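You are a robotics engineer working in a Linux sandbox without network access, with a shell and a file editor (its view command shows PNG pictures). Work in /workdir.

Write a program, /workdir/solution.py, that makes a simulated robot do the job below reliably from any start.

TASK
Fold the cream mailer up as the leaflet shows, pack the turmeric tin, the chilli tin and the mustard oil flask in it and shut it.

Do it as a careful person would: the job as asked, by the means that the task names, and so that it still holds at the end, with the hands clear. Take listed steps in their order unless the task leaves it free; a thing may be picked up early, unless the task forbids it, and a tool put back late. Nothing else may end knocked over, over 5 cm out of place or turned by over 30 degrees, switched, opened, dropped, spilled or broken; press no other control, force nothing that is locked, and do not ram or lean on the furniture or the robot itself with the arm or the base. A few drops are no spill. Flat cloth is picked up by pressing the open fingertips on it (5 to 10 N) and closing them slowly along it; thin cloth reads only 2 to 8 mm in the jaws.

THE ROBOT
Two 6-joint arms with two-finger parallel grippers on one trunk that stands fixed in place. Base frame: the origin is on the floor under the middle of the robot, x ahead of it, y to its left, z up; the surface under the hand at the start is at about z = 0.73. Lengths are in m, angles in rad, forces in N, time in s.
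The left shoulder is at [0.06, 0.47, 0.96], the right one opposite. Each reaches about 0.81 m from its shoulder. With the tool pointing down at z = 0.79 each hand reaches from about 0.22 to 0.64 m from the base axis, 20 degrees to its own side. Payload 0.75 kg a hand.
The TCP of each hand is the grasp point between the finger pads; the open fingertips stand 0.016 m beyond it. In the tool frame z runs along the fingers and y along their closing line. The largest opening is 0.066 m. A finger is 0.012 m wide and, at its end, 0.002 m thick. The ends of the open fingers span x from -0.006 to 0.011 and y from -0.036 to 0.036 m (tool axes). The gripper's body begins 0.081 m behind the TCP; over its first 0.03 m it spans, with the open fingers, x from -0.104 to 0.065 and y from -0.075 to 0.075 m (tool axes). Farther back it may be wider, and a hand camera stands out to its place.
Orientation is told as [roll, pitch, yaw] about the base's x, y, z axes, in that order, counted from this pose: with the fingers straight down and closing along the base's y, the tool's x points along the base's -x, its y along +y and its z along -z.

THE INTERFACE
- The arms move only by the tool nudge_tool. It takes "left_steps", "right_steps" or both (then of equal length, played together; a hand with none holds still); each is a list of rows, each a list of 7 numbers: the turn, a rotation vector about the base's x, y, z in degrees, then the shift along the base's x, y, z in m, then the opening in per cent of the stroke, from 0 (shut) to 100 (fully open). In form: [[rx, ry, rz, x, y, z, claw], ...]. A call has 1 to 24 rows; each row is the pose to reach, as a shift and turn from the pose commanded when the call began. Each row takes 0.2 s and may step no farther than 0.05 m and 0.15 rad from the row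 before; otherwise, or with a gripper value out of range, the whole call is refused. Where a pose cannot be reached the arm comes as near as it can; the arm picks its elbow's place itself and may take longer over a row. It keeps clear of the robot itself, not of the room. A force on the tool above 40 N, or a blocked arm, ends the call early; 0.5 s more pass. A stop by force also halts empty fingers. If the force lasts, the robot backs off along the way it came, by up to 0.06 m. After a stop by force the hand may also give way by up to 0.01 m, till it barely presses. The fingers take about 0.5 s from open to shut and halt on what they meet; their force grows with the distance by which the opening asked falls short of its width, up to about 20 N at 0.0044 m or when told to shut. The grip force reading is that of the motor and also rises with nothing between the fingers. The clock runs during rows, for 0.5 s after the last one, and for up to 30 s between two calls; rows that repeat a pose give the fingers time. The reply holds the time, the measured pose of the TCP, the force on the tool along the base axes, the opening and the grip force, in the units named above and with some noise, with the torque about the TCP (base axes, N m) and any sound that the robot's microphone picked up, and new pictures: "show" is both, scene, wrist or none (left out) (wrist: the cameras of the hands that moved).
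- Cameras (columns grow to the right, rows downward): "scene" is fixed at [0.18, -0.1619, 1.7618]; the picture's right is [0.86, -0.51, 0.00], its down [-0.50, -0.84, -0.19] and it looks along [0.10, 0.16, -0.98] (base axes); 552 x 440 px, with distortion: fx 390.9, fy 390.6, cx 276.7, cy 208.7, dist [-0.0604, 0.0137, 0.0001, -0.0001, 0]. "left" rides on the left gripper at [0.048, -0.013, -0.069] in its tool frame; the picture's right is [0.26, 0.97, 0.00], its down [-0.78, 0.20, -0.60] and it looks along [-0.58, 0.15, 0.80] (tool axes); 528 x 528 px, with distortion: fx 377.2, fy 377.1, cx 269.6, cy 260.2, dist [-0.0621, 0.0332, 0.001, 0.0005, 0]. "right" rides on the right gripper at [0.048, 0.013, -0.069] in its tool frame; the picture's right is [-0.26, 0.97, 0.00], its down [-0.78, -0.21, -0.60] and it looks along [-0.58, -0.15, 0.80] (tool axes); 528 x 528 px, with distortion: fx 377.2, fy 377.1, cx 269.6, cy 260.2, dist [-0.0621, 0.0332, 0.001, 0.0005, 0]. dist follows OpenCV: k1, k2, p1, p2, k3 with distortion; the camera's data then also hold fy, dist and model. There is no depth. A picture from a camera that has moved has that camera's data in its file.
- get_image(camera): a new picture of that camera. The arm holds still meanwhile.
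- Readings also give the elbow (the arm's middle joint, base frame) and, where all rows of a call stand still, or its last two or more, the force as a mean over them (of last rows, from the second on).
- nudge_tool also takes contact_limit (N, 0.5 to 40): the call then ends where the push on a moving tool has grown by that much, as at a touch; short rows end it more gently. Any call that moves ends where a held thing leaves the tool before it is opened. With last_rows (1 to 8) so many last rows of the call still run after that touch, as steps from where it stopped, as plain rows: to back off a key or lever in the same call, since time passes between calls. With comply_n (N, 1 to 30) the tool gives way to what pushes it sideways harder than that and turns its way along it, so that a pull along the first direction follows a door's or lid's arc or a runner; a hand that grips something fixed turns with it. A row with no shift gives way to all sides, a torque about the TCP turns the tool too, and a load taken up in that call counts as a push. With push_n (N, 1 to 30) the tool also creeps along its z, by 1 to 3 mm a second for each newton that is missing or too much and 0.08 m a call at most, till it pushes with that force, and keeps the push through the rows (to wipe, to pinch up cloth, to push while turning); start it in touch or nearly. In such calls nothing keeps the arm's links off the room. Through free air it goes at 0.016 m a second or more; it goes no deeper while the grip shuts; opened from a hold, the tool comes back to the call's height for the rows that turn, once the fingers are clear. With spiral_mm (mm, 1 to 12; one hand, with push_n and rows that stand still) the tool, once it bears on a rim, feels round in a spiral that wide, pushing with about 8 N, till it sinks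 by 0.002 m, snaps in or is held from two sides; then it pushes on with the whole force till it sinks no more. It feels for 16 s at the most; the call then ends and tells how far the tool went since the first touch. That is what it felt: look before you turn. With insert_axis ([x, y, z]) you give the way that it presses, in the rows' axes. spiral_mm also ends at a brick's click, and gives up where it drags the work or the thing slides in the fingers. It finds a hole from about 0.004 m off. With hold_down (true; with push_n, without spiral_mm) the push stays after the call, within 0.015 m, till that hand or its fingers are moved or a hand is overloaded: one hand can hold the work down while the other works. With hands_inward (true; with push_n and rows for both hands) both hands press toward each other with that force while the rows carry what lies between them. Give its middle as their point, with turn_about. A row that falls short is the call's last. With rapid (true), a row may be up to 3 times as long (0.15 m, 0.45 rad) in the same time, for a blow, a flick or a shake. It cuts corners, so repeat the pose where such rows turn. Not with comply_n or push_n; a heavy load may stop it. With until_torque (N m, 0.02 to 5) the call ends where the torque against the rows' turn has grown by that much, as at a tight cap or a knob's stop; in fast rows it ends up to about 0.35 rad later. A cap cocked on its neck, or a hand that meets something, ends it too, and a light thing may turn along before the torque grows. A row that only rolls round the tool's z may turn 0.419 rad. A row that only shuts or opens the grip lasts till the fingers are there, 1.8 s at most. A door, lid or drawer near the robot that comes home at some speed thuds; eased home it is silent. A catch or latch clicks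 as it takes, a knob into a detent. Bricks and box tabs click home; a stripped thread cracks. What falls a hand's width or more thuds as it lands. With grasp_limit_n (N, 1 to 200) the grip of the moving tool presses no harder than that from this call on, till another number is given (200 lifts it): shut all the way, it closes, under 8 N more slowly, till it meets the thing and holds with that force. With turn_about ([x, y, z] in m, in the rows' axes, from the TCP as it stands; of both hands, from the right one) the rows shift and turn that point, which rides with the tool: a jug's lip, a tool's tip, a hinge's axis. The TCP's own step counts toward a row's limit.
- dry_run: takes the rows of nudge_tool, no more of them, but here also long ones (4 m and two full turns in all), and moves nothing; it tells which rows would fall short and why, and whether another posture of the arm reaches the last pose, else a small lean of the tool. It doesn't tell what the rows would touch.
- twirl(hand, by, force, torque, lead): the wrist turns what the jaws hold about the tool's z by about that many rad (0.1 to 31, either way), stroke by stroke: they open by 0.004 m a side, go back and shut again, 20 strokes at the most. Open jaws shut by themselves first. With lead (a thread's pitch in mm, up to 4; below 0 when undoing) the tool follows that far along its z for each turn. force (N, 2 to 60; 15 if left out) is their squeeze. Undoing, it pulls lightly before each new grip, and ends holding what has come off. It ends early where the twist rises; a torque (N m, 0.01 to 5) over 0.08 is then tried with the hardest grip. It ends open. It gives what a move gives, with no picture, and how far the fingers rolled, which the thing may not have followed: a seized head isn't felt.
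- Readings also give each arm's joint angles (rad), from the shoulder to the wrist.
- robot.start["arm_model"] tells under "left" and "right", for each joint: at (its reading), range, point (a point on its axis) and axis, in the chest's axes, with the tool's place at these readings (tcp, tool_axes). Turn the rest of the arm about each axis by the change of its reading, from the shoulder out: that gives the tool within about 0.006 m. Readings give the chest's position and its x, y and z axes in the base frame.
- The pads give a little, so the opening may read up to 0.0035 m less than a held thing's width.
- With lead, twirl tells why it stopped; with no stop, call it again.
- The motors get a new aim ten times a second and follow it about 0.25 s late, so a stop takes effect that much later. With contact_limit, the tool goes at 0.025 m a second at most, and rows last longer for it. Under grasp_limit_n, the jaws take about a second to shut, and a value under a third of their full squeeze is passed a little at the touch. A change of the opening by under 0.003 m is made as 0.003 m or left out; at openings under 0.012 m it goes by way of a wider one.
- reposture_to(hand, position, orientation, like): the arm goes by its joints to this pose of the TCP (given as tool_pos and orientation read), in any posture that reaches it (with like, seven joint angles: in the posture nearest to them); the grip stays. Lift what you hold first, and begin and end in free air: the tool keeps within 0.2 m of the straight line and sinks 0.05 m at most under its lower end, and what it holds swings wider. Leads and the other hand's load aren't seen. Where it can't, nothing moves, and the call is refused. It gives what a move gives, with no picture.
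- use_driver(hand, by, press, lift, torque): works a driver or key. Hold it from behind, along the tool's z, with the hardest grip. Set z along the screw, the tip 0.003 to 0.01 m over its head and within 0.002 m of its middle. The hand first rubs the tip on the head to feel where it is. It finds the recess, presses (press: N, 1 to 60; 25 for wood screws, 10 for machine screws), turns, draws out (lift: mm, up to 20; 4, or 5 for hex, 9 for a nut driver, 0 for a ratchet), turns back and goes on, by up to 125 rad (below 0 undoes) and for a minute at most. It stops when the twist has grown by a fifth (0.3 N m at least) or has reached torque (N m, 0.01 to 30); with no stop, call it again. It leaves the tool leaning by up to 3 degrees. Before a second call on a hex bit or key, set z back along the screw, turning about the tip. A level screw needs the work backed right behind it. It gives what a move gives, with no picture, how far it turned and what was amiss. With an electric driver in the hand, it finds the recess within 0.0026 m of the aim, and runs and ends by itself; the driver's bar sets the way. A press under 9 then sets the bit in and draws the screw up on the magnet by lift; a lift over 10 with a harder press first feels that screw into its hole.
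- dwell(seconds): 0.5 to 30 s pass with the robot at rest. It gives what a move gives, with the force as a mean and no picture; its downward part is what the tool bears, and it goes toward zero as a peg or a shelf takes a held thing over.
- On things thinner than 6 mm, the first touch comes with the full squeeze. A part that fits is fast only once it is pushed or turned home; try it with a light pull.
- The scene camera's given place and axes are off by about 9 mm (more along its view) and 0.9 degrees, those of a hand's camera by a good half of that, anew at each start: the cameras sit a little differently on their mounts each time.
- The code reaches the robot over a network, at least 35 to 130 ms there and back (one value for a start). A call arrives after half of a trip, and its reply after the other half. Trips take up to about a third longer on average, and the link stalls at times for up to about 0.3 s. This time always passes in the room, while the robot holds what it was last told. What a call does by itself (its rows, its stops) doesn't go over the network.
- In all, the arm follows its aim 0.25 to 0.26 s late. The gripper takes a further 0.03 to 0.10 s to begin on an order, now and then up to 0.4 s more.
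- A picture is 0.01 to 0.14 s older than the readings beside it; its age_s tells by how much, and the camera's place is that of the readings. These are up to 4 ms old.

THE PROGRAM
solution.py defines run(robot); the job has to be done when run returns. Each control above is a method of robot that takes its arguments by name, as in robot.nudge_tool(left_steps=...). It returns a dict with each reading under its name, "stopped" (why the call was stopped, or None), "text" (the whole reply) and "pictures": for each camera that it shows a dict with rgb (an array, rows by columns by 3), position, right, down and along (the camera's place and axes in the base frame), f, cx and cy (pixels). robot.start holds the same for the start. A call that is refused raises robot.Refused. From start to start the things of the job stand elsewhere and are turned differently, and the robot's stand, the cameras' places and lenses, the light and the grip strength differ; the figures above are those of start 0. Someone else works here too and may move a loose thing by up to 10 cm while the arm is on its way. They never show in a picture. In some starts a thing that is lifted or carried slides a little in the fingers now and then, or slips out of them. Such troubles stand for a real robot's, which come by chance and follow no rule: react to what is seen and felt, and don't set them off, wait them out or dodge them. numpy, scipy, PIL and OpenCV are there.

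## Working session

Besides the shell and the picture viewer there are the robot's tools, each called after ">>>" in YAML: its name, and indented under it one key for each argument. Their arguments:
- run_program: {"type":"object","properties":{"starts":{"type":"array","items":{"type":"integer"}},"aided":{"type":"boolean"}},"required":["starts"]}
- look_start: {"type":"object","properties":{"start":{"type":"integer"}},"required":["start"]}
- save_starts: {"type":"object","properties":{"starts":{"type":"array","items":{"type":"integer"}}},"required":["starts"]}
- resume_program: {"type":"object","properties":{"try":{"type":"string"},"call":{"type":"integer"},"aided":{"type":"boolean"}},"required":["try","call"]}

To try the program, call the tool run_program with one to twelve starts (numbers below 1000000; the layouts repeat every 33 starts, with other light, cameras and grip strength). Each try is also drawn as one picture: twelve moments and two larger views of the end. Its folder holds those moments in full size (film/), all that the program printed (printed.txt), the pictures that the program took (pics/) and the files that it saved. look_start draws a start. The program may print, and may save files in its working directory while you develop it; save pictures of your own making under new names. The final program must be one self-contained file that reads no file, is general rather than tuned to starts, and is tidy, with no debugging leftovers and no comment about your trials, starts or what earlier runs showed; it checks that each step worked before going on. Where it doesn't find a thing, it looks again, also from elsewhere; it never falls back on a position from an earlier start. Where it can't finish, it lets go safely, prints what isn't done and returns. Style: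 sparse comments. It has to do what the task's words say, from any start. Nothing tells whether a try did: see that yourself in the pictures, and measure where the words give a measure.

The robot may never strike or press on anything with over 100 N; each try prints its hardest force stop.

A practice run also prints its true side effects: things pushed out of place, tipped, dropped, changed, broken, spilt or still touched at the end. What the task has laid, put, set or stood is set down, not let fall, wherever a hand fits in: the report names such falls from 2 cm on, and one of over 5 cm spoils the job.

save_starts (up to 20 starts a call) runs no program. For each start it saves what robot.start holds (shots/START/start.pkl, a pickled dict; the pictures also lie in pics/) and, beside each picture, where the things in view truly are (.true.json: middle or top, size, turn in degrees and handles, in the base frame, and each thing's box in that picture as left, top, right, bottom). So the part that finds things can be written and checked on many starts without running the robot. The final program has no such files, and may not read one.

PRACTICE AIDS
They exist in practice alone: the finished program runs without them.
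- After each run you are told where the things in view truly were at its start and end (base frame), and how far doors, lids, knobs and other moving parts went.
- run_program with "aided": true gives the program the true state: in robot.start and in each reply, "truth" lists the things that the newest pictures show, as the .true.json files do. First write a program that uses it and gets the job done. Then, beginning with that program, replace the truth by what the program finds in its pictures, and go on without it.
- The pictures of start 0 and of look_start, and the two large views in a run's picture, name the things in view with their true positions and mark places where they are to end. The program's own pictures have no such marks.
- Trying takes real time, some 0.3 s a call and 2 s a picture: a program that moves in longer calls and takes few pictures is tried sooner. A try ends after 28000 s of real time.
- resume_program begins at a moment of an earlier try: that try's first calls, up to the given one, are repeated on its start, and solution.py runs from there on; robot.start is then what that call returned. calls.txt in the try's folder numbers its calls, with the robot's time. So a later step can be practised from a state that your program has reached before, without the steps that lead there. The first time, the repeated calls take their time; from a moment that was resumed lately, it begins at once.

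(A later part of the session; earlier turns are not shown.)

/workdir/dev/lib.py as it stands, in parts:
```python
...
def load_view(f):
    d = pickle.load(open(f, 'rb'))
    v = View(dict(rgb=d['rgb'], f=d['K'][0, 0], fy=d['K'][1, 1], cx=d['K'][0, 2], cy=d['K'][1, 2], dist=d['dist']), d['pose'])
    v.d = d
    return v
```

```bash
cd /workdir; cat dev/f_steps.py
```

```text
# ---------------------------------------------------------------- folding

UP = vec(0, 0, 1)
WORK_X = 335.
REST = (-20, 135, 170), (0, -40, 90)
Rim = namedtuple('Rim', 'hinge way radius normal slant finger lift down')


class Folder:
    def __init__(self, bot, box):
        self.bot, self.box, self.pose = bot, box, box.pose

    def go(self, speed=150, settle=0, **paths):
        """Swing each hand to the first pose of its path, and go on straight through the others."""
        paths = {h: p if isinstance(p, list) else [p] for h, p in paths.items()}
        self.bot.move(speed, settle, **{h: self.bot.swing(h, p[0]) + p[1:] for h, p in paths.items()})

    def rest(self):
        poses = {h: self.pose(h, *REST, STROKE) for h in HANDS}
        self.go(settle=1, **poses)
        for h in HANDS:
            if not self.bot.arms[h].anchored:
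                self.bot.anchor(h, poses[h])

    def holder(self, hand, x, y, slant, press):
        """Poses of the shut fingertips over, and on, the place where they hold the blank down."""
        def held(above=0, brace=(0, 0, 0)):
            return self.pose(hand, (x, y, 2 + above), slant, push=(0, 0, 0) if above else vec(*brace) - press * UP)
        return held

    def on_rim(self, hand, rim, fold, lip=0, out=0, push=0, down=0):
        """An open finger's inner face against a flap's free edge, its tip lip below that edge."""
        along, across = rim.way * cos(fold) + UP * sin(fold), UP * cos(fold) - rim.way * sin(fold)
        inward = rim.way * (rim.normal @ rim.way) - rim.normal - along * (rim.normal @ rim.way)
        return self.pose(hand, rim.hinge + along * rim.radius + rim.normal * out - UP * lip, rim.slant, STROKE, rim.finger,
                         push * inward - down * UP + (rim.lift * across if fold else 0))

    def bite(self, hand, rim, held, push, lip, top):
        """Raise a flap that lies flat, or nearly, by friction on its edge."""
        bot, other = self.bot, OTHER[hand]

        def edge(*args, **more):
            return self.on_rim(hand, rim, *args, **more)

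        def braced(force):
            return held(0, .7 * force * rim.normal * [1, -1, 1])

        bot.move(80, **{hand: [edge(0, -6, 7), edge(0, 0, 6, down=rim.down)], other: held()})
        ramp = np.linspace(0, push, 2 + int(push / 3))
        bot.move(30, 1, **{hand: [edge(0, push=f, down=rim.down) for f in ramp], other: [braced(f) for f in ramp]})
        folds = np.linspace(60 * lip / rim.radius, top, 2 + int(top / 14))
        easing = push * np.clip((62 - folds) / 25, 0, 1)
        bot.move(60 + rim.radius / 2, **{hand: [edge(a, lip - 1, push=f) for a, f in zip(folds, easing)],
                                         other: [braced(f) for f in easing]})

    def let_go(self, hand, rim, held, fold):
        """Draw the finger off the raised edge, and round it down to the board."""
        path = [self.on_rim(hand, rim, a, 0, 13) for a in np.linspace(fold - 3, 8, 3)]
        self.bot.move(130, **{hand: path, OTHER[hand]: held()})

    def fold_front(self, hand):
        bot, other = self.bot, OTHER[hand]
        rim = Rim(vec(-51, 20, 0), vec(-1, 0, 0), 52.1, vec(-1, 0, 0), (2, 0, 90), 1, 3, 3)
        held = self.holder(other, 25, 30, (0, -36, 90), 20)

        def face(fold, gap, push=0):
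            across = vec(sin(fold), 0, cos(fold))
            return self.pose(hand, vec(-51 - 42 * cos(fold), 42, 1 + 42 * sin(fold)) - across, rim.slant, gap, 1, push * across)

        self.go(**{hand: self.on_rim(hand, rim, 0, -45, 7), other: [held(60), held(12)]})
        self.bite(hand, rim, held, 9, 0, 33)
        self.let_go(hand, rim, held, 33)
        self.bite(hand, rim, held, 6.5, 8, 75)
        arc = (92, 50), (110, 40), (125, 30), (138, 30), (148, 30)
        bot.move(70, **{hand: [face(a, gap, 4) for a, gap in arc], other: [held(0, (-3.5 * sin(a), 0, -3)) for a, _ in arc]})
        bot.wait(10)
        bot.move(100, **{hand: [face(a, 30) for a in (125, 100, 75)] + [self.pose(hand, (-66, 42, 85), rim.slant, 30, 1)],
                         other: [held()] * 3 + [held(40)]})
        self.box.folds['front'] = 87

    def about(self, pose, hinge, axis, angle):
        o, R = self.box.point(*hinge), turn(rz(self.box.place[2]) @ axis * angle)
        return pose._replace(p=o + R @ (pose.p - o), R=R @ pose.R)

    def fold_back(self, hand):
        """Crease the back wall by tilting the base up by the front wall, then take the raised lid by its wing and fold it on."""
        bot, other, front = self.bot, OTHER[hand], self.box.folds['front']
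        on_wall = self.holder(other, 86, 78, (-11, -30, 55), 12)
        on_flap = self.holder(other, -12, 154, (0, -31, 90), 18)

        def grip(gap, back=0):
            tip = vec(-51 - 30 * cos(front), 48 + back, 31 + back)
            return self.about(self.pose(hand, tip, (0, -36, 90), gap), (tip[0], 0, 31), vec(0, 1, 0), front - 90)

        def tilted(angle):
            return self.about(grip(0), (51, 0, 1), vec(0, 1, 0), angle)

        def behind(fold, r, y, back, push=0):
            across = vec(-sin(fold), 0, cos(fold))
            return self.pose(hand, vec(51 + r * cos(fold), y, 1 + r * sin(fold)) - 2 * across, (-back, -22, 90), push=push * across)

        self.go(**{hand: [grip(30, 60), grip(30, 25), grip(30)]})
        bot.move(40, 1, **{hand: grip(0)})
        if self.box.place[0] > WORK_X:
            self.box.place[0] = WORK_X
            bot.move(60, 1, **{hand: grip(0)})
        self.go(**{other: [on_wall(70), on_wall(10), on_wall()]})
        bot.move(130, **{hand: [tilted(a) for a in np.linspace(0, 60, 5)[1:]]})
        bot.wait(3)
        bot.move(150, **{hand: [tilted(a) for a in (45, 30, 15, 0, 0, 0)],
                         other: [on_wall(), on_wall(20), on_wall(60), on_flap(65), on_flap(8), on_flap()]})
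        self.box.folds['back'] = 25
        side = (-19, -34, 105)
        bot.move(150, **{hand: [grip(30), grip(30), grip(30, 60), self.pose(hand, (60, 165, 95), (-10, -30, 100), 0),
                                self.pose(hand, (186, 150, 70), side), self.pose(hand, (185, 91, 20), side)]})
        bot.move(100, **{hand: [self.pose(hand, tip, (-20, lean, spin)) for *tip, lean, spin in (
            (178, 97, 35, -32, 105), (160, 100, 68, -28, 105), (134, 100, 93, -26, 105), (103, 98, 110, -24, 100),
            (67, 95, 119, -22, 95))]})
        arc = [(94, 128, 90, 20), (101, 128, 50, 20), (108, 122, 0, 18), (118, 100, -35, 18), (128, 62, -45, 18), (136, 45, -45, 14)]
        bot.move(130, **{hand: [behind(*a) for a in arc]})
        bot.move(50, **{hand: behind(147, 42, -45, 10, 4)})
        bot.wait(10)
        bot.move(150, **{hand: [behind(*a) for a in arc[:2:-1]] + [behind(85, 130, 20, 22), behind(83, 215, 40, 15)]})
        self.box.folds['back'] = 87
        bot.move(150, **{hand: self.pose(hand, (30, 140, 225), (0, -25, 90)), other: on_flap(60)})

    def on_base(self, hand):
        return self.holder(hand, -28, 41, (0, -14, 90), 11)

    def hold_base(self, hand):
        held = self.on_base(hand)
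        return [held(110), held(50), held(10), held()]

    def fold_ear(self, hand, wall):
        """Push an ear round its crease and squeeze it against its wall, from where it springs back to square."""
        if wall == 'back':
            way, slant, z, clear, wall_x = 1, (0, -59, -90), 32, vec(0, 55, 45), 54
            arc = (61, 121, 64), (32, 114, 64), (21, 91, 64), (26, 74, 64), (32, 66, 58), (46, 66, 9)
        else:
            way, slant, z, clear, wall_x = -1, (3, -12, 90), 27, vec(0, 10, 50), 52.5
            arc = (61, 120, 30), (38, 118, 40), (21, 97, 52), (21, 76, 52), (26, 62, 46), (38.5, 58, 14)

        def behind(x, y, gap, away=0):
            return self.pose(hand, vec(way * x, y, z) + away * clear, slant, gap, -1)

        start = (arc[0][0] + 17, *arc[0][1:])
        return ([behind(*start, 1), behind(*start)], [behind(*a) for a in arc],
                [behind(x, y, wall_x - x) for x, y, _ in arc[:1:-1]] + [behind(22, 108, 40), behind(22, 108, 40, 1)])

    def fold_ears(self, hand):
        bot, other = self.bot, OTHER[hand]
        for wall in ('front', 'back'):
            to, on, off = self.fold_ear(hand, wall)
            if wall == 'front':
                self.go(**{hand: to, other: self.hold_base(other)})
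            else:
                self.go(200, **{hand: [self.pose(hand, (10, 170, 130), (0, -25, -90), 64)] + to})
            bot.move(90, **{hand: on})
            bot.wait(2)
            bot.move(120, **{hand: off})
            self.box.folds[f'{hand} {wall} ear'] = 90
        self.go(200, **{hand: self.pose(hand, (0, 170, 140), (0, -25, -90), STROKE), other: self.on_base(other)(110)})

    def raise_side(self, hand):
        bot, other = self.bot, OTHER[hand]
        rim = Rim(vec(-24, 91, 0), vec(0, 1, 0), 107.4, vec(0, 1, 0), (0, -2, -180), -1, 1, 3)
        held = self.on_base(other)
        self.go(200, **{hand: [self.on_rim(hand, rim, 0, -110, 7), self.on_rim(hand, rim, 0, -40, 7)], other: self.hold_base(other)})
        self.bite(hand, rim, held, 5, 6, 28)
        self.let_go(hand, rim, held, 28)
        self.bite(hand, rim, held, 2, 10, 74)

        def outer(y, z, gap):
            return self.pose(hand, (-24, y, z), rim.slant, gap, -1)

        def on_crease(fold):
            return outer(92.5 + 52 * cos(fold), 52 * sin(fold) - 1, 4)

        bot.move(90, **{hand: [outer(121, 72, 22), outer(119, 47, 17)]})
        bot.move(40, 1, **{hand: on_crease(65)})
        bot.move(70, **{hand: [on_crease(a) for a in (45, 25, 8)]})
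        bot.move(110, **{hand: [on_crease(25), on_crease(42), outer(152, 60, 30), outer(160, 110, 40)]})

    def roll_side(self, hand, hold):
        bot, other = self.bot, OTHER[hand]

        def inner(y, z, gap=STROKE, lean=-8, push=0):
            return self.pose(hand, (-22, y, z), (0, lean, -180), gap, 1, (0, 0, -push))

        self.go(200, **{hand: [inner(186, 115), inner(184, 55)]}, **({other: self.hold_base(other)} if hold else {}))
        bot.move(110, **{hand: [inner(145, 60), inner(110, 72), inner(90, 78)]})
        bot.move(80, **{hand: [inner(72, 76), inner(56, 66), inner(47, 54, 60), inner(46, 40, 49, -7, 2)]})
        bot.move(60, **{hand: [inner(52, 25, 41, -4, 3), inner(61, 14, 32, -2, 3)]})
        bot.move(40, 1, **{hand: inner(68, 8, 25, 0, 2)})
        bot.heard = ''
        bot.move(30, 2, **{hand: inner(88.5, 8, 0, 0)})
        for push in (18, 24, 27, 30):
            if 'click' not in bot.heard:
                bot.move(30, 4, **{hand: inner(88.5, 7, 0, 0, push)})
        bot.move(60, **{hand: [inner(88.5, 8, 0, 0), inner(76, 9, 25, 0), inner(76, 9, 25, 0)]})
        bot.move(150, **{hand: inner(76, 110, 25, 0), other: self.on_base(other)(110)})
        if 'click' in bot.heard:
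            self.box.folds.update({f'{hand} {part}': 90 for part in ('outer', 'top', 'inner')})
```

```bash
cd /workdir; cat dev/g_lid.py dev/z_dev.py dev/mk.sh dev/tr.sh; cat dev/e9.py
```

```text
# ---------------------------------------------------------------- packing and shutting

Item = namedtuple('Item', 'name hand width height length slot tilt')
ITEMS = (Item('turmeric tin', 'left', 41, 26, 41, 49, 12), Item('chilli tin', 'left', 41, 26, 41, -49, -12),
         Item('mustard oil flask', 'right', 34, 21, 66, 0, 0))
LID = vec(52, 0, 53)
ACROSS = vec(0, 1, 0)


class Packer(Folder):
    def grasp(self, item, centre, azimuth, tilt, gap, above=0):
        R = lean(azimuth, tilt, azimuth + 180)
        return at(vec(*centre[:2], BOARD_Z + 9 + above), R, gap)

    def slot(self, item, tilt, gap, above=0, push=0):
        low = 2 + 9 + item.width / 2 * abs(sin(item.tilt))
        pose = self.pose(item.hand, (-2, item.slot, low + above), (tilt, 0, -180), gap, push=(0, 0, -push))
        return self.about(pose, (0, item.slot * SIDE[item.hand], low + above), vec(1, 0, 0), item.tilt * SIDE[item.hand])

    def pack(self, item, centre, azimuth, tilt):
        bot, hand = self.bot, item.hand

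        def grasp(gap, above=0):
            return self.grasp(item, centre, azimuth, tilt, gap, above)

        beside = self.pose(hand, (-15, 225, 85), (tilt, 0, -180), 0)
        self.go(**{hand: [grasp(STROKE, 90)]})
        bot.move(80, 1, **{hand: [grasp(STROKE, 30), grasp(STROKE)]})
        bot.move(50, 2, **{hand: grasp(0)})
        bot.move(80, holding=True, **{hand: grasp(0, 70)})
        bot.move(120, holding=True, **{hand: bot.swing(hand, beside) + [self.slot(item, tilt, 0, 70)]})
        bot.move(60, 2, holding=True, **{hand: [self.slot(item, tilt, 0, 10), self.slot(item, tilt, 0, 0, 3)]})
        gap = item.width + 8
        bot.move(40, 2, **{hand: self.slot(item, tilt, gap)})
        bot.move(100, **{hand: [self.slot(item, tilt, gap, 90), self.pose(hand, (-25, 150, 150), (tilt, -10, -180), gap)]})

    def on_side(self, hand):
        """Poses that bring both open fingertips down on a side wall."""
        return [self.pose(hand, (-23, 86 + above / 2, 55 + above), (0, -46, 90), 38, push=(0, 0, 0 if above else -15))
                for above in (70, 12, 0)]

    def on_front(self, hand, gap, above=0, push=0):
        """Astride the front wall; the open hand stands forward, clear of the tuck flap."""
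        return self.pose(hand, (-51.4 - max(gap / 2 - 6, 0), 10 + .3 * above, 24 + above), (0, -17, 90), gap, push=(0, 0, -push))

    def hold_front(self, hand):
        self.go(**{hand: [self.on_front(hand, STROKE, above) for above in (110, 45, 0)]})
        self.bot.move(50, 1, **{hand: [self.on_front(hand, gap) for gap in (12, 0, 0)] + [self.on_front(hand, 0, push=10)]})

    def leave_front(self, hand):
        self.bot.move(60, **{hand: [self.on_front(hand, gap) for gap in (0, 14, 14, STROKE)]})
        self.bot.move(150, **{hand: self.on_front(hand, STROKE, 110)})

    def fold_tuck(self, hand):
        """Pinch the tuck flap from the side and roll it over."""
        bot, other = self.bot, OTHER[hand]

        def grip(fold, gap, back=0):
            pose = self.pose(hand, LID + (0, 52 + back, 118 + .58 * back), (0, -60, 90), gap)
            return self.about(pose, LID + 100 * UP, ACROSS, -fold)

        self.go(**{hand: [grip(0, 40, 70), grip(0, 40)], other: self.on_side(other)})
        bot.move(40, 1, **{hand: grip(0, 0)})
        bot.move(100, **{hand: [grip(a, 0) for a in np.linspace(0, 130, 10)[1:]]})
        bot.wait(6)
        bot.move(120, **{hand: [grip(a, 0) for a in (110, 90, 76)] + [grip(76, 30)] * 2 + [grip(76, 30, 70)]})
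        self.go(200, **{hand: [grip(40, 30, 90), grip(0, 30, 90)], other: self.on_side(other)[::-1]})

    def fold_wing(self, hand):
        bot, other = self.bot, OTHER[hand]

        def behind(x, y, gap, away=0):
            return self.pose(hand, vec(x, y, 95) + away * vec(0, 55, 35), (0, -59, -90), gap, -1)

        arc = (62, 113, 64), (33, 107, 64), (22, 86, 64), (27, 69, 64), (33, 61, 58), (47, 61, 8)
        self.hold_front(other)
        self.go(200, **{hand: [behind(75, 113, 64, 1), behind(75, 113, 64)]})
        bot.move(80, **{hand: [behind(*a) for a in arc]})
        bot.wait(4)
        bot.move(120, **{hand: [behind(x, y, 55 - x) for x, y, _ in arc[:1:-1]] + [behind(22, 103, 40), behind(22, 103, 40, 1)]})
        self.leave_front(other)

    def on_lid(self, hand, fold, r, tilt, gap=STROKE, above=0, push=0):
        """The rear fingertip on the lid, r from its crease."""
        tip = LID + ry(-fold) @ vec(1 + above, 20, r)
        return self.pose(hand, tip, (tilt, -10, -90), gap, 1, (0, 0, -push))

    def astride(self, hand, fold, tuck):
        """One fingertip on the lid and the other on the tuck flap, which they hold at its angle."""
        line = ry(-fold) @ (vec(1, 0, 68) - vec(0, 0, 100) - ry(-tuck) @ vec(1, 0, 28))
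        return self.on_lid(hand, fold, 68, np.arctan2(line[2], line[0]) / D, np.linalg.norm(line))

    def shut(self, hand):
        bot, other = self.bot, OTHER[hand]
        self.go(**{hand: [self.on_lid(hand, 0, 180, 0, above=7), self.on_lid(hand, 0, 76, 0, above=7)],
                   other: self.on_side(other)})
        bot.move(50, **{hand: [self.on_lid(hand, a, 76, 0) for a in (0, 12, 24)]})
        bot.move(50, **{hand: [self.on_lid(hand, a, r, 0) for a, r in ((36, 74), (46, 71))]})
        bot.move(100, **{other: self.on_side(other)[::-1]})
        bot.move(50, **{hand: self.on_lid(hand, 54, 68, 0)})
        bot.move(40, 1, **{hand: [self.astride(hand, *a) for a in ((54, 75), (55, 95), (56, 112))]})
        bot.move(40, 1, **{hand: [self.astride(hand, *a) for a in ((62, 112), (69, 110))]})
        bot.move(60, **{hand: [self.on_lid(hand, 71, 68, 14, 50), self.on_lid(hand, 74, 68, 0)]})
        bot.move(40, 2, **{hand: [self.on_lid(hand, 82, 68, 0), self.on_lid(hand, 90, 68, 0, push=5)]})
        bot.move(40, 3, **{hand: self.on_lid(hand, 90, 68, 0, push=14)})
        bot.move(80, **{hand: [self.on_lid(hand, 90, 68, 0), self.on_lid(hand, 90, 68, 0, above=90)]})


# ================================================================ development only
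import pickle, os, sys, time, traceback
np.set_printoptions(precision=2, suppress=True, linewidth=170)
class Proxy:
    def __init__(s, robot): s._r = robot; s.start = robot.start; s.Refused = robot.Refused; s.n = 0; s.truth = {}; s.log = []
    def __getattr__(s, name):
        f = getattr(s._r, name)
        def call(**kw):
            r = f(**kw); s.n += 1
            for t in r.get('truth') or []: s.truth[t['name'].replace('cream mailer ', '')] = dict(t, n=s.n)
            odd = [l for l in r['text'].split('\n') if not re.match(r'(left_|right_|chest|t:|left joints|right joints|taken)', l)]
            if odd: print('  NOTE', s.n, name, odd)
            return r
        return call
def angles(bot, cams=('scene',), tag=''):
    p = bot.robot; n0 = p.n
    for c in cams: snap(bot, c)
    T = {k: v for k, v in p.truth.items() if v['n'] > n0}
    short = lambda k: ''.join(w[0] for w in k.split()).upper()
    print(tag, f'[{p.n}]', 'box', *([T['cream mailer'][k] for k in ('centre', 'yaw', 'tilt')] if 'cream mailer' in T else []), {short(k): v['now'] for k, v in sorted(T.items()) if 'now' in v and abs(v['now']) > .5})
def snap(bot, cam):
    return bot.look(cam)
_look = Robot.look
def _logged_look(self, camera):
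    v = _look(self, camera)
    if isinstance(self.robot, Proxy):
        os.makedirs('views', exist_ok=True)
        pickle.dump(dict(cam=camera, rgb=v.rgb, K=v.K, dist=v.dist, pose=v.pose, hands={h: (*a.pose(), a.gap) for h, a in self.arms.items()}, q={h: a.q for h, a in self.arms.items()},
                         truth={k: t for k, t in self.robot.truth.items() if t['n'] == self.robot.n}), open(f'views/{self.robot.n:03d}_{camera}.pkl', 'wb'))
    return v
Robot.look = _logged_look
def checkpoint(bot, name, **extra):
    r = bot.robot; bot.robot = None; rep = bot.reply; bot.reply = None
    state = {k: v for k, v in bot.__dict__.items() if k != 'arms'}; state['arms'] = {h: dict(a.__dict__, command=tuple(a.command[:2])) for h, a in bot.arms.items()}
    pickle.dump((state, extra, r.n), open(f'ck_{name}.pkl', 'wb')); bot.robot = r; bot.reply = rep
    print('checkpoint', name, 'at call', r.n)
def restore(robot, path):
    state, extra, n = pickle.load(open(path, 'rb'))
    bot = Robot.__new__(Robot); bot.__dict__.update(state); bot.robot = Proxy(robot); bot.robot.n = n; bot.reply = robot.start
    for h, d in list(bot.arms.items()):
        a = Arm.__new__(Arm); a.__dict__.update(dict(goal=d.get('aim'), push=np.zeros(3), finger=0, load=np.zeros(6), anchored=True)); a.__dict__.update(d); bot.arms[h] = a; a.command = Pose(*a.command[:2], a.claw)
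    return bot, extra
def tip(bot, h, f=0):
    a = bot.arms[h]; p, R = a.pose(); return p + R @ tip_point(a.gap, f)
_take = Robot.take
def _logged_take(self, reply):
    _take(self, reply)
    with open('joints.pkl', 'ab') as f:
        pickle.dump({h: (a.q, None if a.command is None else inverse(h, *a.command[:2]), a.goal, a.force, reply[h + '_ft_torque'], a.gap, reply[h + '_grip_force']) for h, a in self.arms.items()}, f)
Robot.take = _logged_take
def where(bot, box, h, f=0): return box.local(h, tip(bot, h, f * SIDE[h])).round(1)
def true_box(bot, cams=('scene',)):
    angles(bot, cams); t = bot.robot.truth['cream mailer']; return vec(1000 * t['centre'][0], 1000 * t['centre'][1], (t['yaw'] + 180) % 180 - 90)
TRACE = dict(cams=None, box=None)
def _trace(bot, what):
    if TRACE['cams'] is None: return
    box = TRACE['box']; fr = sys._getframe(2)
    if fr.f_code.co_name == 'go': fr = fr.f_back
    print(f"{fr.f_code.co_name[:10]} t{bot.reply['t']:.0f}", *[f"{h[0].upper()} {box.local(h, tip(bot, h, round(a.finger))).round(0).astype(int).tolist()} g{a.gap:.0f} F{a.force.round(0).astype(int).tolist()}".replace(', ', ',') for h, a in bot.arms.items()], end=' ')
    angles(bot, TRACE['cams']) if TRACE['cams'] and fr.f_code.co_name != 'rest' else print(f'[{bot.robot.n}]')
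_move, _wait = Robot.move, Robot.wait
def _m(self, *a, **k):
    try: _move(self, *a, **k)
    finally: _trace(self, 'move')
def _w(self, *a, **k): _wait(self, *a, **k); _trace(self, 'wait')
Robot.move, Robot.wait = _m, _w
def rest_look(F, name=None):
    F.rest(); angles(F.bot, ('left', 'right', 'scene'), 'REST')
    if name: checkpoint(F.bot, name, place=F.box.place, folds=F.box.folds)
def resume(robot, path, cams=('scene',)):
    bot, ex = restore(robot, '/workdir/runs/' + path); box = Box(ex['place']); box.folds.update(ex.get('folds', {}))
    TRACE.update(cams=cams, box=box); return Packer(bot, box)
cd /workdir; cat dev/[a-h]_*.py dev/z_dev.py dev/$1.py > solution.py; python3 -m py_compile solution.py
sed "s/'//g; s/, 0.743//; s/: /:/g; s/, /,/g" /workdir/runs/$1_*/printed.txt | sed -E 's/,?[LR]LW:[01]\.[0-9]//g; s/,L:[01]\.[0-9]//' | cut -c1-260
def run(robot):
    F = resume(robot, '050_start0/ck_j.pkl', ['scene', 'right'])
    bot = F.bot
    F.box.place = true_box(F.bot)
    F.shut('left'); rest_look(F, 'k'); bot.wait(10)
```

```bash
cd /workdir; cat dev/lib.py dev/geo.py dev/mock.py dev/mont.py; cat /tmp/p11.py; sh dev/tr.sh 051; ls runs/051_start0 runs/051_start0/*
```

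```text
import sys, glob, pickle
src = ''.join(open(f).read() for f in sorted(glob.glob('/workdir/dev/[a-h]_*.py')))
exec(src)
np.set_printoptions(precision=2, suppress=True, linewidth=170)
def load_view(f):
    d = pickle.load(open(f, 'rb'))
    v = View(dict(rgb=d['rgb'], f=d['K'][0, 0], fy=d['K'][1, 1], cx=d['K'][0, 2], cy=d['K'][1, 2], dist=d['dist']), d['pose'])
    v.d = d
    return v
# offline clearance model (exec after lib.py)
from scipy.spatial import ConvexHull
import itertools
def boxpts(x, y, z): return np.array(list(itertools.product(x, y, z)), float)
def cyl(r, z0, z1, c=(0, 0)): return np.array([(c[0] + r * cos(a), c[1] + r * sin(a), z) for a in range(0, 360, 45) for z in (z0, z1)])
class Piece:
    def __init__(s, name, V, step=4.):
        s.name = name; h = ConvexHull(V); s.V = V[h.vertices]; s.eq = np.unique(h.equations.round(4), axis=0); s.tri = V[h.simplices]
        P = []
        for t in s.tri:
            for a, b in ((0, 1), (1, 2), (2, 0)):
                n = max(2, int(np.linalg.norm(t[a] - t[b]) / step)); P.append(np.linspace(t[a], t[b], n))
        s.P = np.unique(np.concatenate(P).round(2), axis=0)
    def at(s, p, R):
        o = Piece.__new__(Piece); o.name = s.name; o.V = s.V @ R.T + p; o.P = s.P @ R.T + p; o.tri = s.tri @ R.T + p
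        n = s.eq[:, :3] @ R.T; o.eq = np.c_[n, s.eq[:, 3] - n @ p]; o.c = o.V.mean(0); o.r = np.linalg.norm(o.V - o.c, axis=1).max(); return o
def finger_pts(f):
    return np.r_[boxpts((-1.5, 8.5), (0, 1.8), (15.5,)), boxpts((-24, 30), (2, 23), (-42,)), boxpts((-20, 20), (4, 24), (-68,))] * [1, f, 1]
FING = {f: Piece('f%+d' % f, finger_pts(f), 2.5) for f in (1, -1)}
RAIL = Piece('rail', np.r_[boxpts((-20, 20), (-72, 72), (-68,)), boxpts((-30, 30), (-72, 72), (-97,))])
CAM = {h: Piece('cam', boxpts((20, 66), (-SIDE[h] * 13 - 12, -SIDE[h] * 13 + 12), (-90, -66))) for h in HANDS}
D405 = Piece('d405', np.r_[boxpts((-110,), (-22, 22), (-115,)), boxpts((-102,), (-22, 22), (-92,)), boxpts((-70,), (-22, 22), (-137,)), boxpts((-30,), (-18, 18), (-130, -110))])
WR = Piece('wrist', cyl(38, -225, -95))
FORE_P = Piece('fore', cyl(30, 0, 300), 10)
def hand_pieces(h, pose, fore=True):
    p, R, gap = pose[:3]
    out = [FING[f].at(p + R[:, 1] * f * gap / 2, R) for f in (1, -1)] + [x.at(p, R) for x in (RAIL, CAM[h], D405, WR)]
    q = inverse(h, p, R)
    if fore and q is not None:
        Bm = rz(-SIDE[h] * q[0] / D) @ ry((q[1] + q[2]) / D); out.append(FORE_P.at(p - R[:, 2] * WRIST - Bm[:, 2] * 300, Bm))
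    return out
def pdist(a, b):
    d = np.linalg.norm(a.c - b.c) - a.r - b.r
    if d > 40: return d
    return min((a.P @ b.eq[:, :3].T + b.eq[:, 3]).max(1).min(), (b.P @ a.eq[:, :3].T + a.eq[:, 3]).max(1).min())
def clear(A, B, limit=None):
    r = sorted((round(float(pdist(a, b)), 1), a.name, b.name) for a in A for b in B)
    return r[0] if limit is None else [x for x in r if x[0] < limit]
PARTS = PANELS
PANEL_P = {k: Piece(k, np.array([(x, y, z) for x, y in v.outline for z in (.25, 1.75)]), 3) for k, v in PANELS.items()}
SHORT = {'FW': 'front', 'BW': 'back', 'L': 'lid', 'TF': 'tuck'}
for _h in HANDS:
    for _a, _b in dict(FE='front ear', BE='back ear', OW='outer', WT='top', IW='inner', LW='wing').items(): SHORT[_h[0].upper() + _a] = _h + ' ' + _b
def mk(place, **ang):
    b = Box(place)
    for k, v in ang.items(): b.folds[SHORT[k]] = v
    return b
def box_pieces(box): return [PANEL_P[k].at(*f) for k, f in box.frames().items()]
BOARD = Piece('board', boxpts((0, 900), (-600, 600), (700, BOARD_Z)), 300).at(np.zeros(3), np.eye(3))
PLATE = Piece('plate', boxpts((-100, 180), (-560, 560), (810, 830)), 8).at(np.zeros(3), np.eye(3))
def draw(pieces, centre, az=-150, el=30, size=420, scale=1.1):
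    Rv = (rz(az) @ ry(-el)); fwd = -Rv[:, 0]; right = Rv[:, 1]; up = Rv[:, 2]
    zb = np.full((size, size), 1e9); im = np.full((size, size, 3), 235, np.uint8)
    for pc in pieces:
        col = vec(235, 215, 160) if pc.name in PARTS else vec(110, 110, 130) if pc.name != 'item' else vec(220, 80, 60)
        for t in pc.tri:
            X = t - centre; uv = np.c_[size / 2 + X @ right * scale, size / 2 - X @ up * scale]; d = X @ fwd
            n = unit(np.cross(t[1] - t[0], t[2] - t[0])); A = np.c_[uv, np.ones(3)]
            if abs(np.linalg.det(A)) < 1e-3: continue
            m = np.zeros((size, size), np.uint8); cv2.fillConvexPoly(m, np.round(uv * 16).astype(np.int32), 1, shift=4)
            i, j = np.nonzero(m); k = np.linalg.solve(A, d); z = np.clip(k[0] * j + k[1] * i + k[2], d.min(), d.max()); ok = z < zb[i, j]
            zb[i[ok], j[ok]] = z[ok]; im[i[ok], j[ok]] = col * (.45 + .55 * abs(n @ unit(vec(.3, .5, .8))))
    return im
def show(ims, cols=3):
    while len(ims) % cols: ims.append(np.zeros_like(ims[0]))
    cv2.imwrite('/tmp/a.png', np.vstack([np.hstack(ims[i:i + cols]) for i in range(0, len(ims), cols)])[..., ::-1])
def reach(h, pose):
    q = inverse(h, *pose[:2]); return q is not None and bool((q > Q_LOW + .03).all() and (q < Q_HIGH - .03).all() and q[2] > .36)

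def named(h, ps):
    for p in ps: p.name = h[0].upper() + ':' + p.name
    return ps
def check(box, limit=6, tag='', **hands):
    HP = {h: named(h, hand_pieces(h, p)) for h, p in hands.items()}; BP = box_pieces(box); out = []
    for h in HP:
        out += clear(HP[h], BP + [PLATE], limit)
        z = [(round(p.V[:, 2].min() - BOARD_Z, 1), p.name, 'board') for p in HP[h][2:]]; out += [x for x in z if x[0] < limit]
        if not reach(h, hands[h]): out.append((-99, h, 'UNREACH'))
    if len(HP) == 2: out += clear(HP['left'], HP['right'], limit + 10)
    qs = ' '.join(h[0].upper() + str(inverse(h, *p[:2])[2:].round(1)) if inverse(h, *p[:2]) is not None else '-' for h, p in hands.items())
    flat = {k for k, f in box.frames().items() if f[1][2, 2] > .999}
    out = [o for o in out if not (o[1][2:3] == 'f' and o[2] in flat)]
    print(tag, qs, '; '.join(f'{d:.0f} {a}/{b}' for d, a, b in sorted(out)))
    return sum(HP.values(), []) + BP
def touch(box, part, make, lo=-5, hi=40, hand='right'):
    """smallest offset at which the fingers of make(offset) are clear of the part"""
    B = [PANEL_P[k].at(*box.frames()[k]) for k in ([part] if isinstance(part, str) else part)]
    for _ in range(10):
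        m = (lo + hi) / 2
        if clear(hand_pieces(hand, make(m), False)[:2], B)[0] > 0: hi = m
        else: lo = m
    return hi
# offline dry run (exec after lib.py and geo.py)
START = pickle.load(open('/workdir/shots/0/start.pkl', 'rb'))
class Mock(Robot):
    def __init__(s, box, start=None):
        class R: start = START
        Robot.__init__(s, R); s.box = box; s.log = []; s.t = 0; s.n = 0; s.items = []
        for h in HANDS:
            p = start[h] if start else parked(h); a = s.arms[h]; a.goal = a.q = a.solve(*p[:2]); a.claw = p.gap; a.command = p; a.anchored = True
            a.order = s.spy(a)
    def spy(s, a):
        def order(q, row):
            if np.abs(q - a.goal).max() > .3: print('  JUMP', s.n, a.hand, (q - a.goal).round(2))
            out = Arm.order(a, q, row); a.q = q; a.gap = row.gap; s.pending.setdefault(a.hand, []).append(row); return out
        return order
    def move(s, *a, **k):
        s.pending = {}; s.n += 1; fr = sys._getframe(1); fr = fr.f_back if fr.f_code.co_name == 'go' else fr
        Robot.move(s, *a, **k)
        for i in range(len(next(iter(s.pending.values())))):
            s.log.append((s.n, {h: s.pending[h][i] if h in s.pending else s.aimed(h) for h in HANDS}, s.box.place.copy(), dict(s.box.folds), fr.f_code.co_name))
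    def play(s, orders, holding):
        orders = s.short_steps(orders)
        for h in orders[0]: s.arms[h].command = orders[-1][h]
        s.t += .65 + .2 * len(orders)
    def wait(s, t): s.t += t + .1
    def report(s, limit=5, every=1, skip=()):
        for n, grp in itertools.groupby(s.log, lambda e: e[0]):
            grp = list(grp); worst = {}; q5 = 9; q6 = 0
            for k, (_, poses, place, folds, tag) in enumerate(grp):
                if k % every and k != len(grp) - 1: continue
                b = Box(place); b.folds = folds; BP = box_pieces(b) + s.items; flat = {k for k, f in b.frames().items() if f[1][2, 2] > .999}
                HP = {h: named(h, hand_pieces(h, p)) for h, p in poses.items()}; out = clear(HP['left'], HP['right'], limit + 8)
                for h in HP:
                    out += clear(HP[h], BP + [PLATE], limit) + [x for x in [(p.V[:, 2].min() - BOARD_Z, p.name, 'board') for p in HP[h][2:]] if x[0] < limit]
                    q = inverse(h, *poses[h][:2]); q5 = min(q5, q[4]); q6 = max(q6, abs(q[5]))
                for d, a, c in out:
                    if a[2:3] == 'f' and (c in flat or c in skip): continue
                    if d < worst.get((a, c), (99,))[0]: worst[a, c] = d, k
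            txt = '; '.join(f'{d:.0f} {a}/{c}@{k}' for (a, c), (d, k) in sorted(worst.items(), key=lambda e: e[1]))
            if txt or q5 < .3 or q6 > 2.9: print(n, tag, f'({len(grp)}) q5 {q5:.2f} q6 {q6:.2f}', txt)
        print('time', round(s.t, 1), 'calls', s.n); s.log = []
    def picture(s, entry, **kw):
        _, poses, place, folds, _ = entry; b = Box(place); b.folds = folds
        return draw(box_pieces(b) + s.items + sum((hand_pieces(h, p) for h, p in poses.items()), []), b.point(0, 0, 60), **kw)
_reach = Arm.reach
def _loud(a, pose):
    if a.solve(*pose[:2]) is None: print('  LEANED', a.hand, (pose.p + pose.R @ tip_point(0, 0)).round(0), inverse(a.hand, *pose[:2]))
    return _reach(a, pose)
Arm.reach = _loud
import sys, numpy as np
from PIL import Image, ImageDraw
# usage: mont.py cols scale files...   (suffix :r rotates 180)
cols=int(sys.argv[1]); sc=float(sys.argv[2]); ims=[]
for f in sys.argv[3:]:
    rot=f.endswith(':r'); f=f[:-2] if rot else f
    im=Image.open(f).convert('RGB')
    if rot: im=im.rotate(180)
    im=im.resize((int(im.width*sc),int(im.height*sc)),Image.LANCZOS)
    ImageDraw.Draw(im).text((3,3),f.split('/')[-1],fill=(255,255,0)); ims.append(im)
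w=max(i.width for i in ims); h=max(i.height for i in ims)
M=Image.new('RGB',(w*cols,h*((len(ims)+cols-1)//cols)))
for k,im in enumerate(ims): M.paste(im,(k%cols*w,k//cols*h))
M.save('/tmp/a.png')
for f in ('lib','geo','mock'): exec(open(f'/workdir/dev/{f}.py').read())
TRAY=dict(FW=89,BW=89,LFE=90,RFE=90,LBE=90,RBE=90,LOW=90,LWT=90,LIW=90,ROW=90,RWT=90,RIW=90)
box=mk((330,-20,-2),**TRAY); F=Packer(Mock(box),box); F.rest(); F.bot.log=[]
F.pack(ITEMS[0],(337,279),0,12); F.pack(ITEMS[1],(468,283),0,12); F.rest(); F.pack(ITEMS[2],(382,-343),-146,12); F.rest()
F.bot.report(12, 1)
 [349] box [0.341,-0.026] -91.0 0 {BW:89.2,FW:89.7,LIW:89.0,LLW:97.3,LOW:89.5,LWT:90.2,L:-1.1,RLW:96.2,ROW:89.5,RWT:90.2,TF:75.5}
shut t502 L [59,19,131] g65 F[2,0,1] R [-25,90,52] g39 F[-3,-10,19]  [353] box [0.341,-0.024] -91.0 0 {BW:89.2,FW:89.6,LIW:89.0,LLW:97.3,LOW:89.5,LWT:90.2,L:-1.1,RLW:96.2,ROW:90.5,RWT:90.2,TF:75.5}
shut t504 L [26,21,125] g66 F[6,-6,1] R [-25,89,52] g38 F[-3,-8,18]  [356] box [0.341,-0.024] -91.0 0 {BW:91.5,FW:89.6,LLW:97.2,LOW:89.5,LWT:90.2,L:15.7,RLW:96.2,ROW:90.5,RWT:90.2,TF:75.5}
shut t506 L [3,21,108] g65 F[5,-6,2] R [-25,89,52] g39 F[-3,-8,19]  [359] box [0.341,-0.023] -91.0 0 {BW:91.5,FW:89.6,LLW:97.2,LOW:89.5,LWT:90.2,L:38.8,RLW:96.2,ROW:90.5,RWT:90.2,TF:75.4}
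shut t508 L [3,21,107] g65 F[4,-6,1] R [-22,120,124] g38 F[3,2,-2]  [362] box [0.341,-0.023] -91.0 0 {BW:91.5,FW:89.6,LLW:97.2,LOW:89.5,LWT:90.2,L:38.9,RLW:96.2,ROW:90.4,RWT:90.2,TF:75.4}
shut t508 L [1,20,101] g66 F[2,0,6] R [-22,121,123] g38 F[3,4,-2]  [365] box [0.341,-0.023] -91.0 0 {BW:91.5,FW:89.6,LLW:97.2,LOW:89.5,LWT:90.2,L:44.2,RLW:96.2,ROW:89.5,RWT:90.2,TF:75.0}
shut t512 L [-6,19,95] g34 F[1,-4,0] R [-23,121,124] g38 F[3,2,-2]  [368] box [0.337,-0.024] -90.0 0 {BW:91.5,FW:89.7,LLW:97.2,LOW:89.5,LWT:90.2,L:49.9,RLW:96.2,ROW:89.5,RWT:90.2,TF:125.4}
shut t514 L [-11,18,82] g36 F[1,-2,3] R [-23,121,124] g38 F[3,3,-2]  [371] box [0.34,-0.024] -90.0 0 {BW:91.5,FW:89.7,LLW:97.2,LOW:89.5,LWT:90.2,L:63.0,RLW:96.2,ROW:89.5,RWT:90.2,TF:121.9}
shut t517 L [-12,20,77] g64 F[-1,5,2] R [-23,121,124] g38 F[2,1,-2]  [374] box [0.337,-0.023] -89.0 0 {BW:91.5,FW:89.3,LLW:97.1,LOW:89.5,LWT:90.2,L:66.9,RLW:96.1,ROW:89.5,RWT:90.2,TF:103.5}
shut t519 L [-17,21,53] g66 F[1,0,10] R [-23,122,124] g38 F[2,2,-2]  [377] box [0.337,-0.022] -89.0 0 {BW:91.5,FW:89.0,LLW:97.1,LOW:89.5,LWT:90.2,L:90.9,RLW:93.6,ROW:89.5,RWT:90.2,TF:88.6}
shut t520 L [-17,22,53] g66 F[4,-4,18] R [-23,122,124] g38 F[2,1,-1]  [380] box [0.337,-0.022] -89.0 0 {BW:91.5,FW:89.0,LLW:97.1,LOW:89.5,LWT:90.2,L:90.9,RLW:93.6,ROW:89.5,RWT:90.2,TF:88.6}
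shut t522 L [-17,20,141] g66 F[0,0,-3] R [-23,122,124] g38 F[2,2,-2]  [383] box [0.336,-0.021] -89.0 0 {BW:91.5,FW:89.0,LLW:97.1,LOW:89.5,LWT:90.2,L:90.9,RLW:93.6,ROW:89.5,RWT:90.2,TF:88.6}
rest t529 L [-19,136,169] g66 F[4,-3,0] R [-18,135,169] g66 F[0,0,-2] [385]
REST [388] box [0.336,-0.021] -89.0 0 {BW:91.5,FW:89.0,LIW:89.0,LLW:97.1,LOW:89.5,LWT:90.2,L:90.9,RLW:93.6,ROW:89.5,RWT:90.2,TF:88.6}
checkpoint k at call 388
run t540 L [-19,137,170] g66 F[2,-2,-1] R [-18,134,171] g66 F[1,1,-1]  [391] box [0.336,-0.021] -89.0 0 {BW:91.5,FW:89.0,LIW:89.0,LLW:97.1,LOW:89.5,LWT:90.2,L:90.9,RLW:93.6,ROW:89.5,RWT:90.2,TF:88.6}
runs/051_start0/calls.txt
runs/051_start0/ck_k.pkl
runs/051_start0/film.png
runs/051_start0/joints.pkl
runs/051_start0/printed.txt
runs/051_start0/solution.py

runs/051_start0:
calls.txt
ck_k.pkl
film
film.png
joints.pkl
pics
printed.txt
solution.py
views

runs/051_start0/film:
00_406s.png
01_452s.png
02_476s.png
03_495s.png
04_504s.png
05_508s.png
06_508s.png
07_514s.png
08_519s.png
09_523s.png
10_529s.png
11_540s.png

runs/051_start0/pics:
399_scene.json
399_scene.png
400_scene.json
400_scene.png
403_scene.json
403_scene.png
404_right.json
404_right.png
406_scene.json
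406_scene.png
407_right.json
407_right.png
409_scene.json
409_scene.png
410_right.json
410_right.png
412_scene.json
412_scene.png
413_right.json
413_right.png
415_scene.json
415_scene.png
416_right.json
416_right.png
418_scene.json
418_scene.png
419_right.json
419_right.png
421_scene.json
421_scene.png
422_right.json
422_right.png
424_scene.json
424_scene.png
425_right.json
425_right.png
427_scene.json
427_scene.png
428_right.json
428_right.png
430_scene.json
430_scene.png
431_right.json
431_right.png
433_scene.json
433_scene.png
434_right.json
434_right.png
437_left.json
437_left.png
438_right.json
438_right.png
439_scene.json
439_scene.png
441_scene.json
441_scene.png
442_right.json
442_right.png

runs/051_start0/views:
349_scene.pkl
352_scene.pkl
353_right.pkl
355_scene.pkl
356_right.pkl
358_scene.pkl
359_right.pkl
361_scene.pkl
362_right.pkl
364_scene.pkl
365_right.pkl
367_scene.pkl
368_right.pkl
370_scene.pkl
371_right.pkl
373_scene.pkl
374_right.pkl
376_scene.pkl
377_right.pkl
379_scene.pkl
380_right.pkl
382_scene.pkl
383_right.pkl
386_left.pkl
387_right.pkl
388_scene.pkl
390_scene.pkl
391_right.pkl
```

View /workdir/runs/051_start0/film.png

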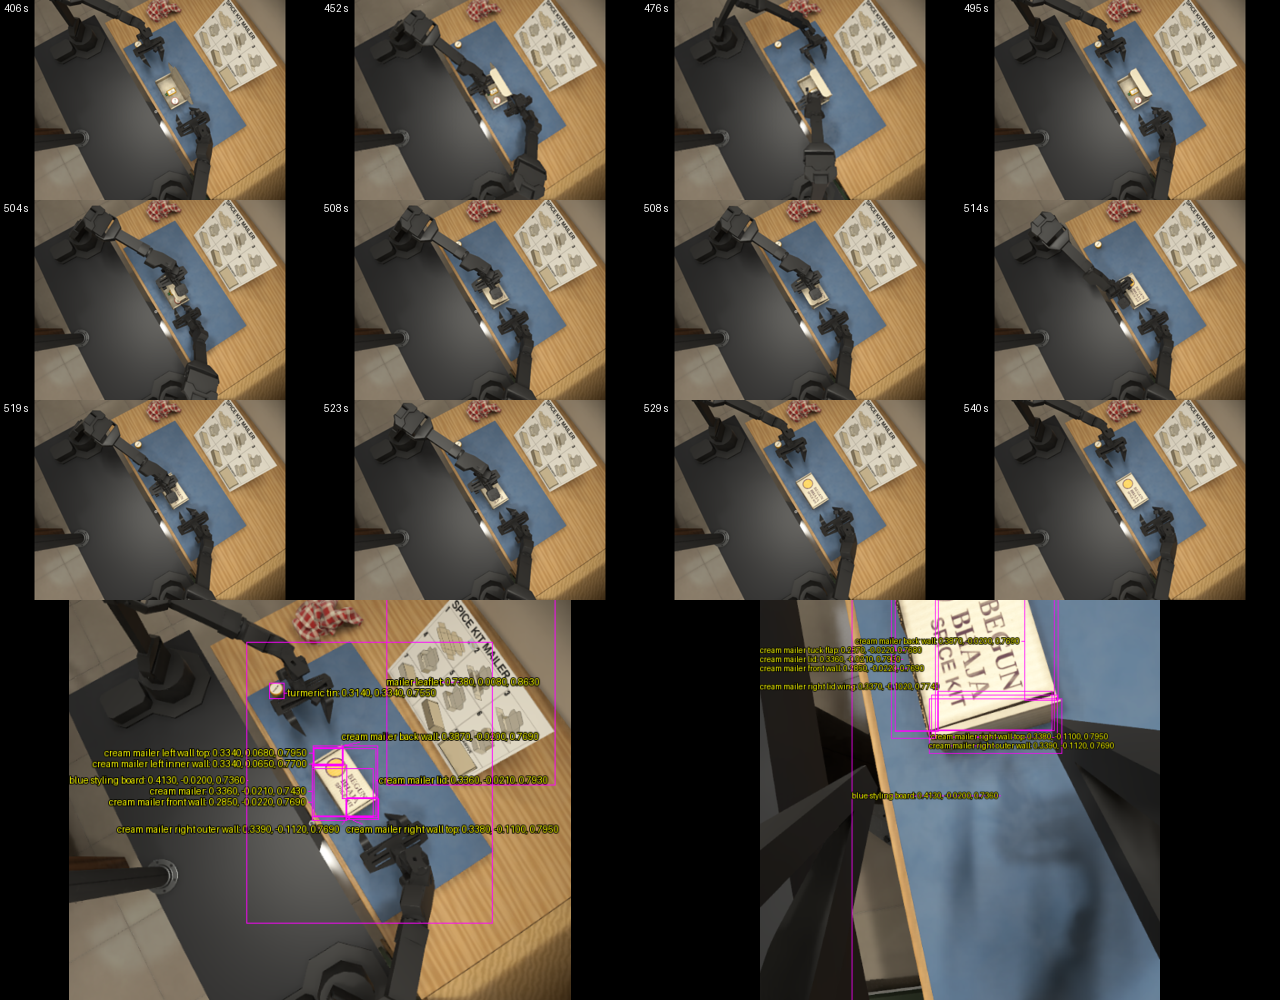

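```bash
cd /workdir; cat > /tmp/lv.py <<'E'
exec(open('/workdir/dev/lib.py').read())
import os,re as _re
for r in sorted(glob.glob('/workdir/runs/0[2-5]*_start0')):
    fs=sorted(glob.glob(r+'/views/*.pkl'))
    names=[os.path.basename(f)[:-4] for f in fs]
    trip=[names[i] for i in range(len(names)-2) if names[i].endswith('left') and names[i+1].endswith('right') and names[i+2].endswith('scene')]
    print(os.path.basename(r),len(fs),trip, [l.strip()[:12] for l in open(r+'/printed.txt') if l.startswith('REST')])
E
python3 /tmp/lv.py; cat runs/051_start0/pics/439_scene.json | head -30
```

```text
020_start0 10 [] []
021_start0 16 [] []
022_start0 5 [] []
023_start0 10 [] []
024_start0 0 [] []
025_start0 13 [] []
026_start0 14 [] []
027_start0 11 ['035_left'] ['REST [37] bo']
028_start0 17 ['035_left', '061_left'] ['REST [37] bo', 'REST [63] bo']
029_start0 22 ['047_left', '083_left'] ['REST [49] bo', 'REST [85] bo']
030_start0 21 ['064_left', '083_left'] ['REST [66] bo', 'REST [85] bo']
031_start0 9 [] []
032_start0 18 ['080_left'] ['REST [82] bo']
033_start0 2 [] []
034_start0 3 [] []
035_start0 25 ['105_left', '129_left'] ['REST [107] b', 'REST [131] b']
036_start0 3 [] []
037_start0 53 ['116_left', '177_left'] ['REST [118] b', 'REST [179] b']
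038_start0 40 ['177_left'] ['REST [179] b']
039_start0 29 [] []
040_start0 46 ['177_left', '203_left'] ['REST [179] b', 'REST [205] b']
041_start0 13 [] []
042_start0 24 ['165_left'] ['REST [167] b']
043_start0 44 ['108_left', '155_left', '193_left'] ['REST [110] b', 'REST [157] b', 'REST [195] b']
044_start0 21 [] []
045_start0 28 ['163_left'] ['REST [165] b']
046_start0 28 ['166_left'] ['REST [168] b']
047_start0 9 [] []
048_start0 55 ['193_left', '219_left'] ['REST [195] b', 'REST [221] b']
049_start0 33 ['259_left', '282_left'] ['REST [261] b', 'REST [284] b']
050_start0 34 ['300_left', '323_left', '346_left'] ['REST [302] b', 'REST [325] b', 'REST [348] b']
051_start0 28 ['386_left'] ['REST [388] b']
{"position": [0.18, -0.1619, 1.7618], "right": [0.8592, -0.5117, 0.0], "down": [-0.5024, -0.8435, -0.1902], "along": [0.0973, 0.1634, -0.9817], "f": 390.9, "cx": 276.7, "cy": 208.7, "fy": 390.6, "dist": [-0.0604, 0.0137, 0.0001, -0.0001, 0], "model": "radial", "age_s": 0.028}
```

```bash
cd /workdir; cat > /tmp/v1.py <<'E'
exec(open('/workdir/dev/lib.py').read())
sets=[('029',47),('032',80),('043',108)]
rows=[]
for r,n in sets:
    ims=[]
    for k,c in enumerate(('left','right','scene')):
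        v=load_view(f'/workdir/runs/{r}_start0/views/{n+k:03d}_{c}.pkl'); im=v.rgb
        if c=='scene': im=cv2.resize(im[90:354,140:404],None,fx=2,fy=2,interpolation=cv2.INTER_CUBIC)
        ims.append(im)
    rows.append(np.hstack(ims))
cv2.imwrite('/tmp/a.png',np.vstack(rows)[...,::-1])
sets=[('048',219),('050',346),('051',386)]
rows=[]
for r,n in sets:
    ims=[]
    for k,c in enumerate(('left','right','scene')):
        v=load_view(f'/workdir/runs/{r}_start0/views/{n+k:03d}_{c}.pkl'); im=v.rgb
        if c=='scene': im=cv2.resize(im[90:354,140:404],None,fx=2,fy=2,interpolation=cv2.INTER_CUBIC)
        ims.append(im)
    rows.append(np.hstack(ims))
cv2.imwrite('/tmp/b.png',np.vstack(rows)[...,::-1])
E
python3 /tmp/v1.py
```

```text
(no output)
```

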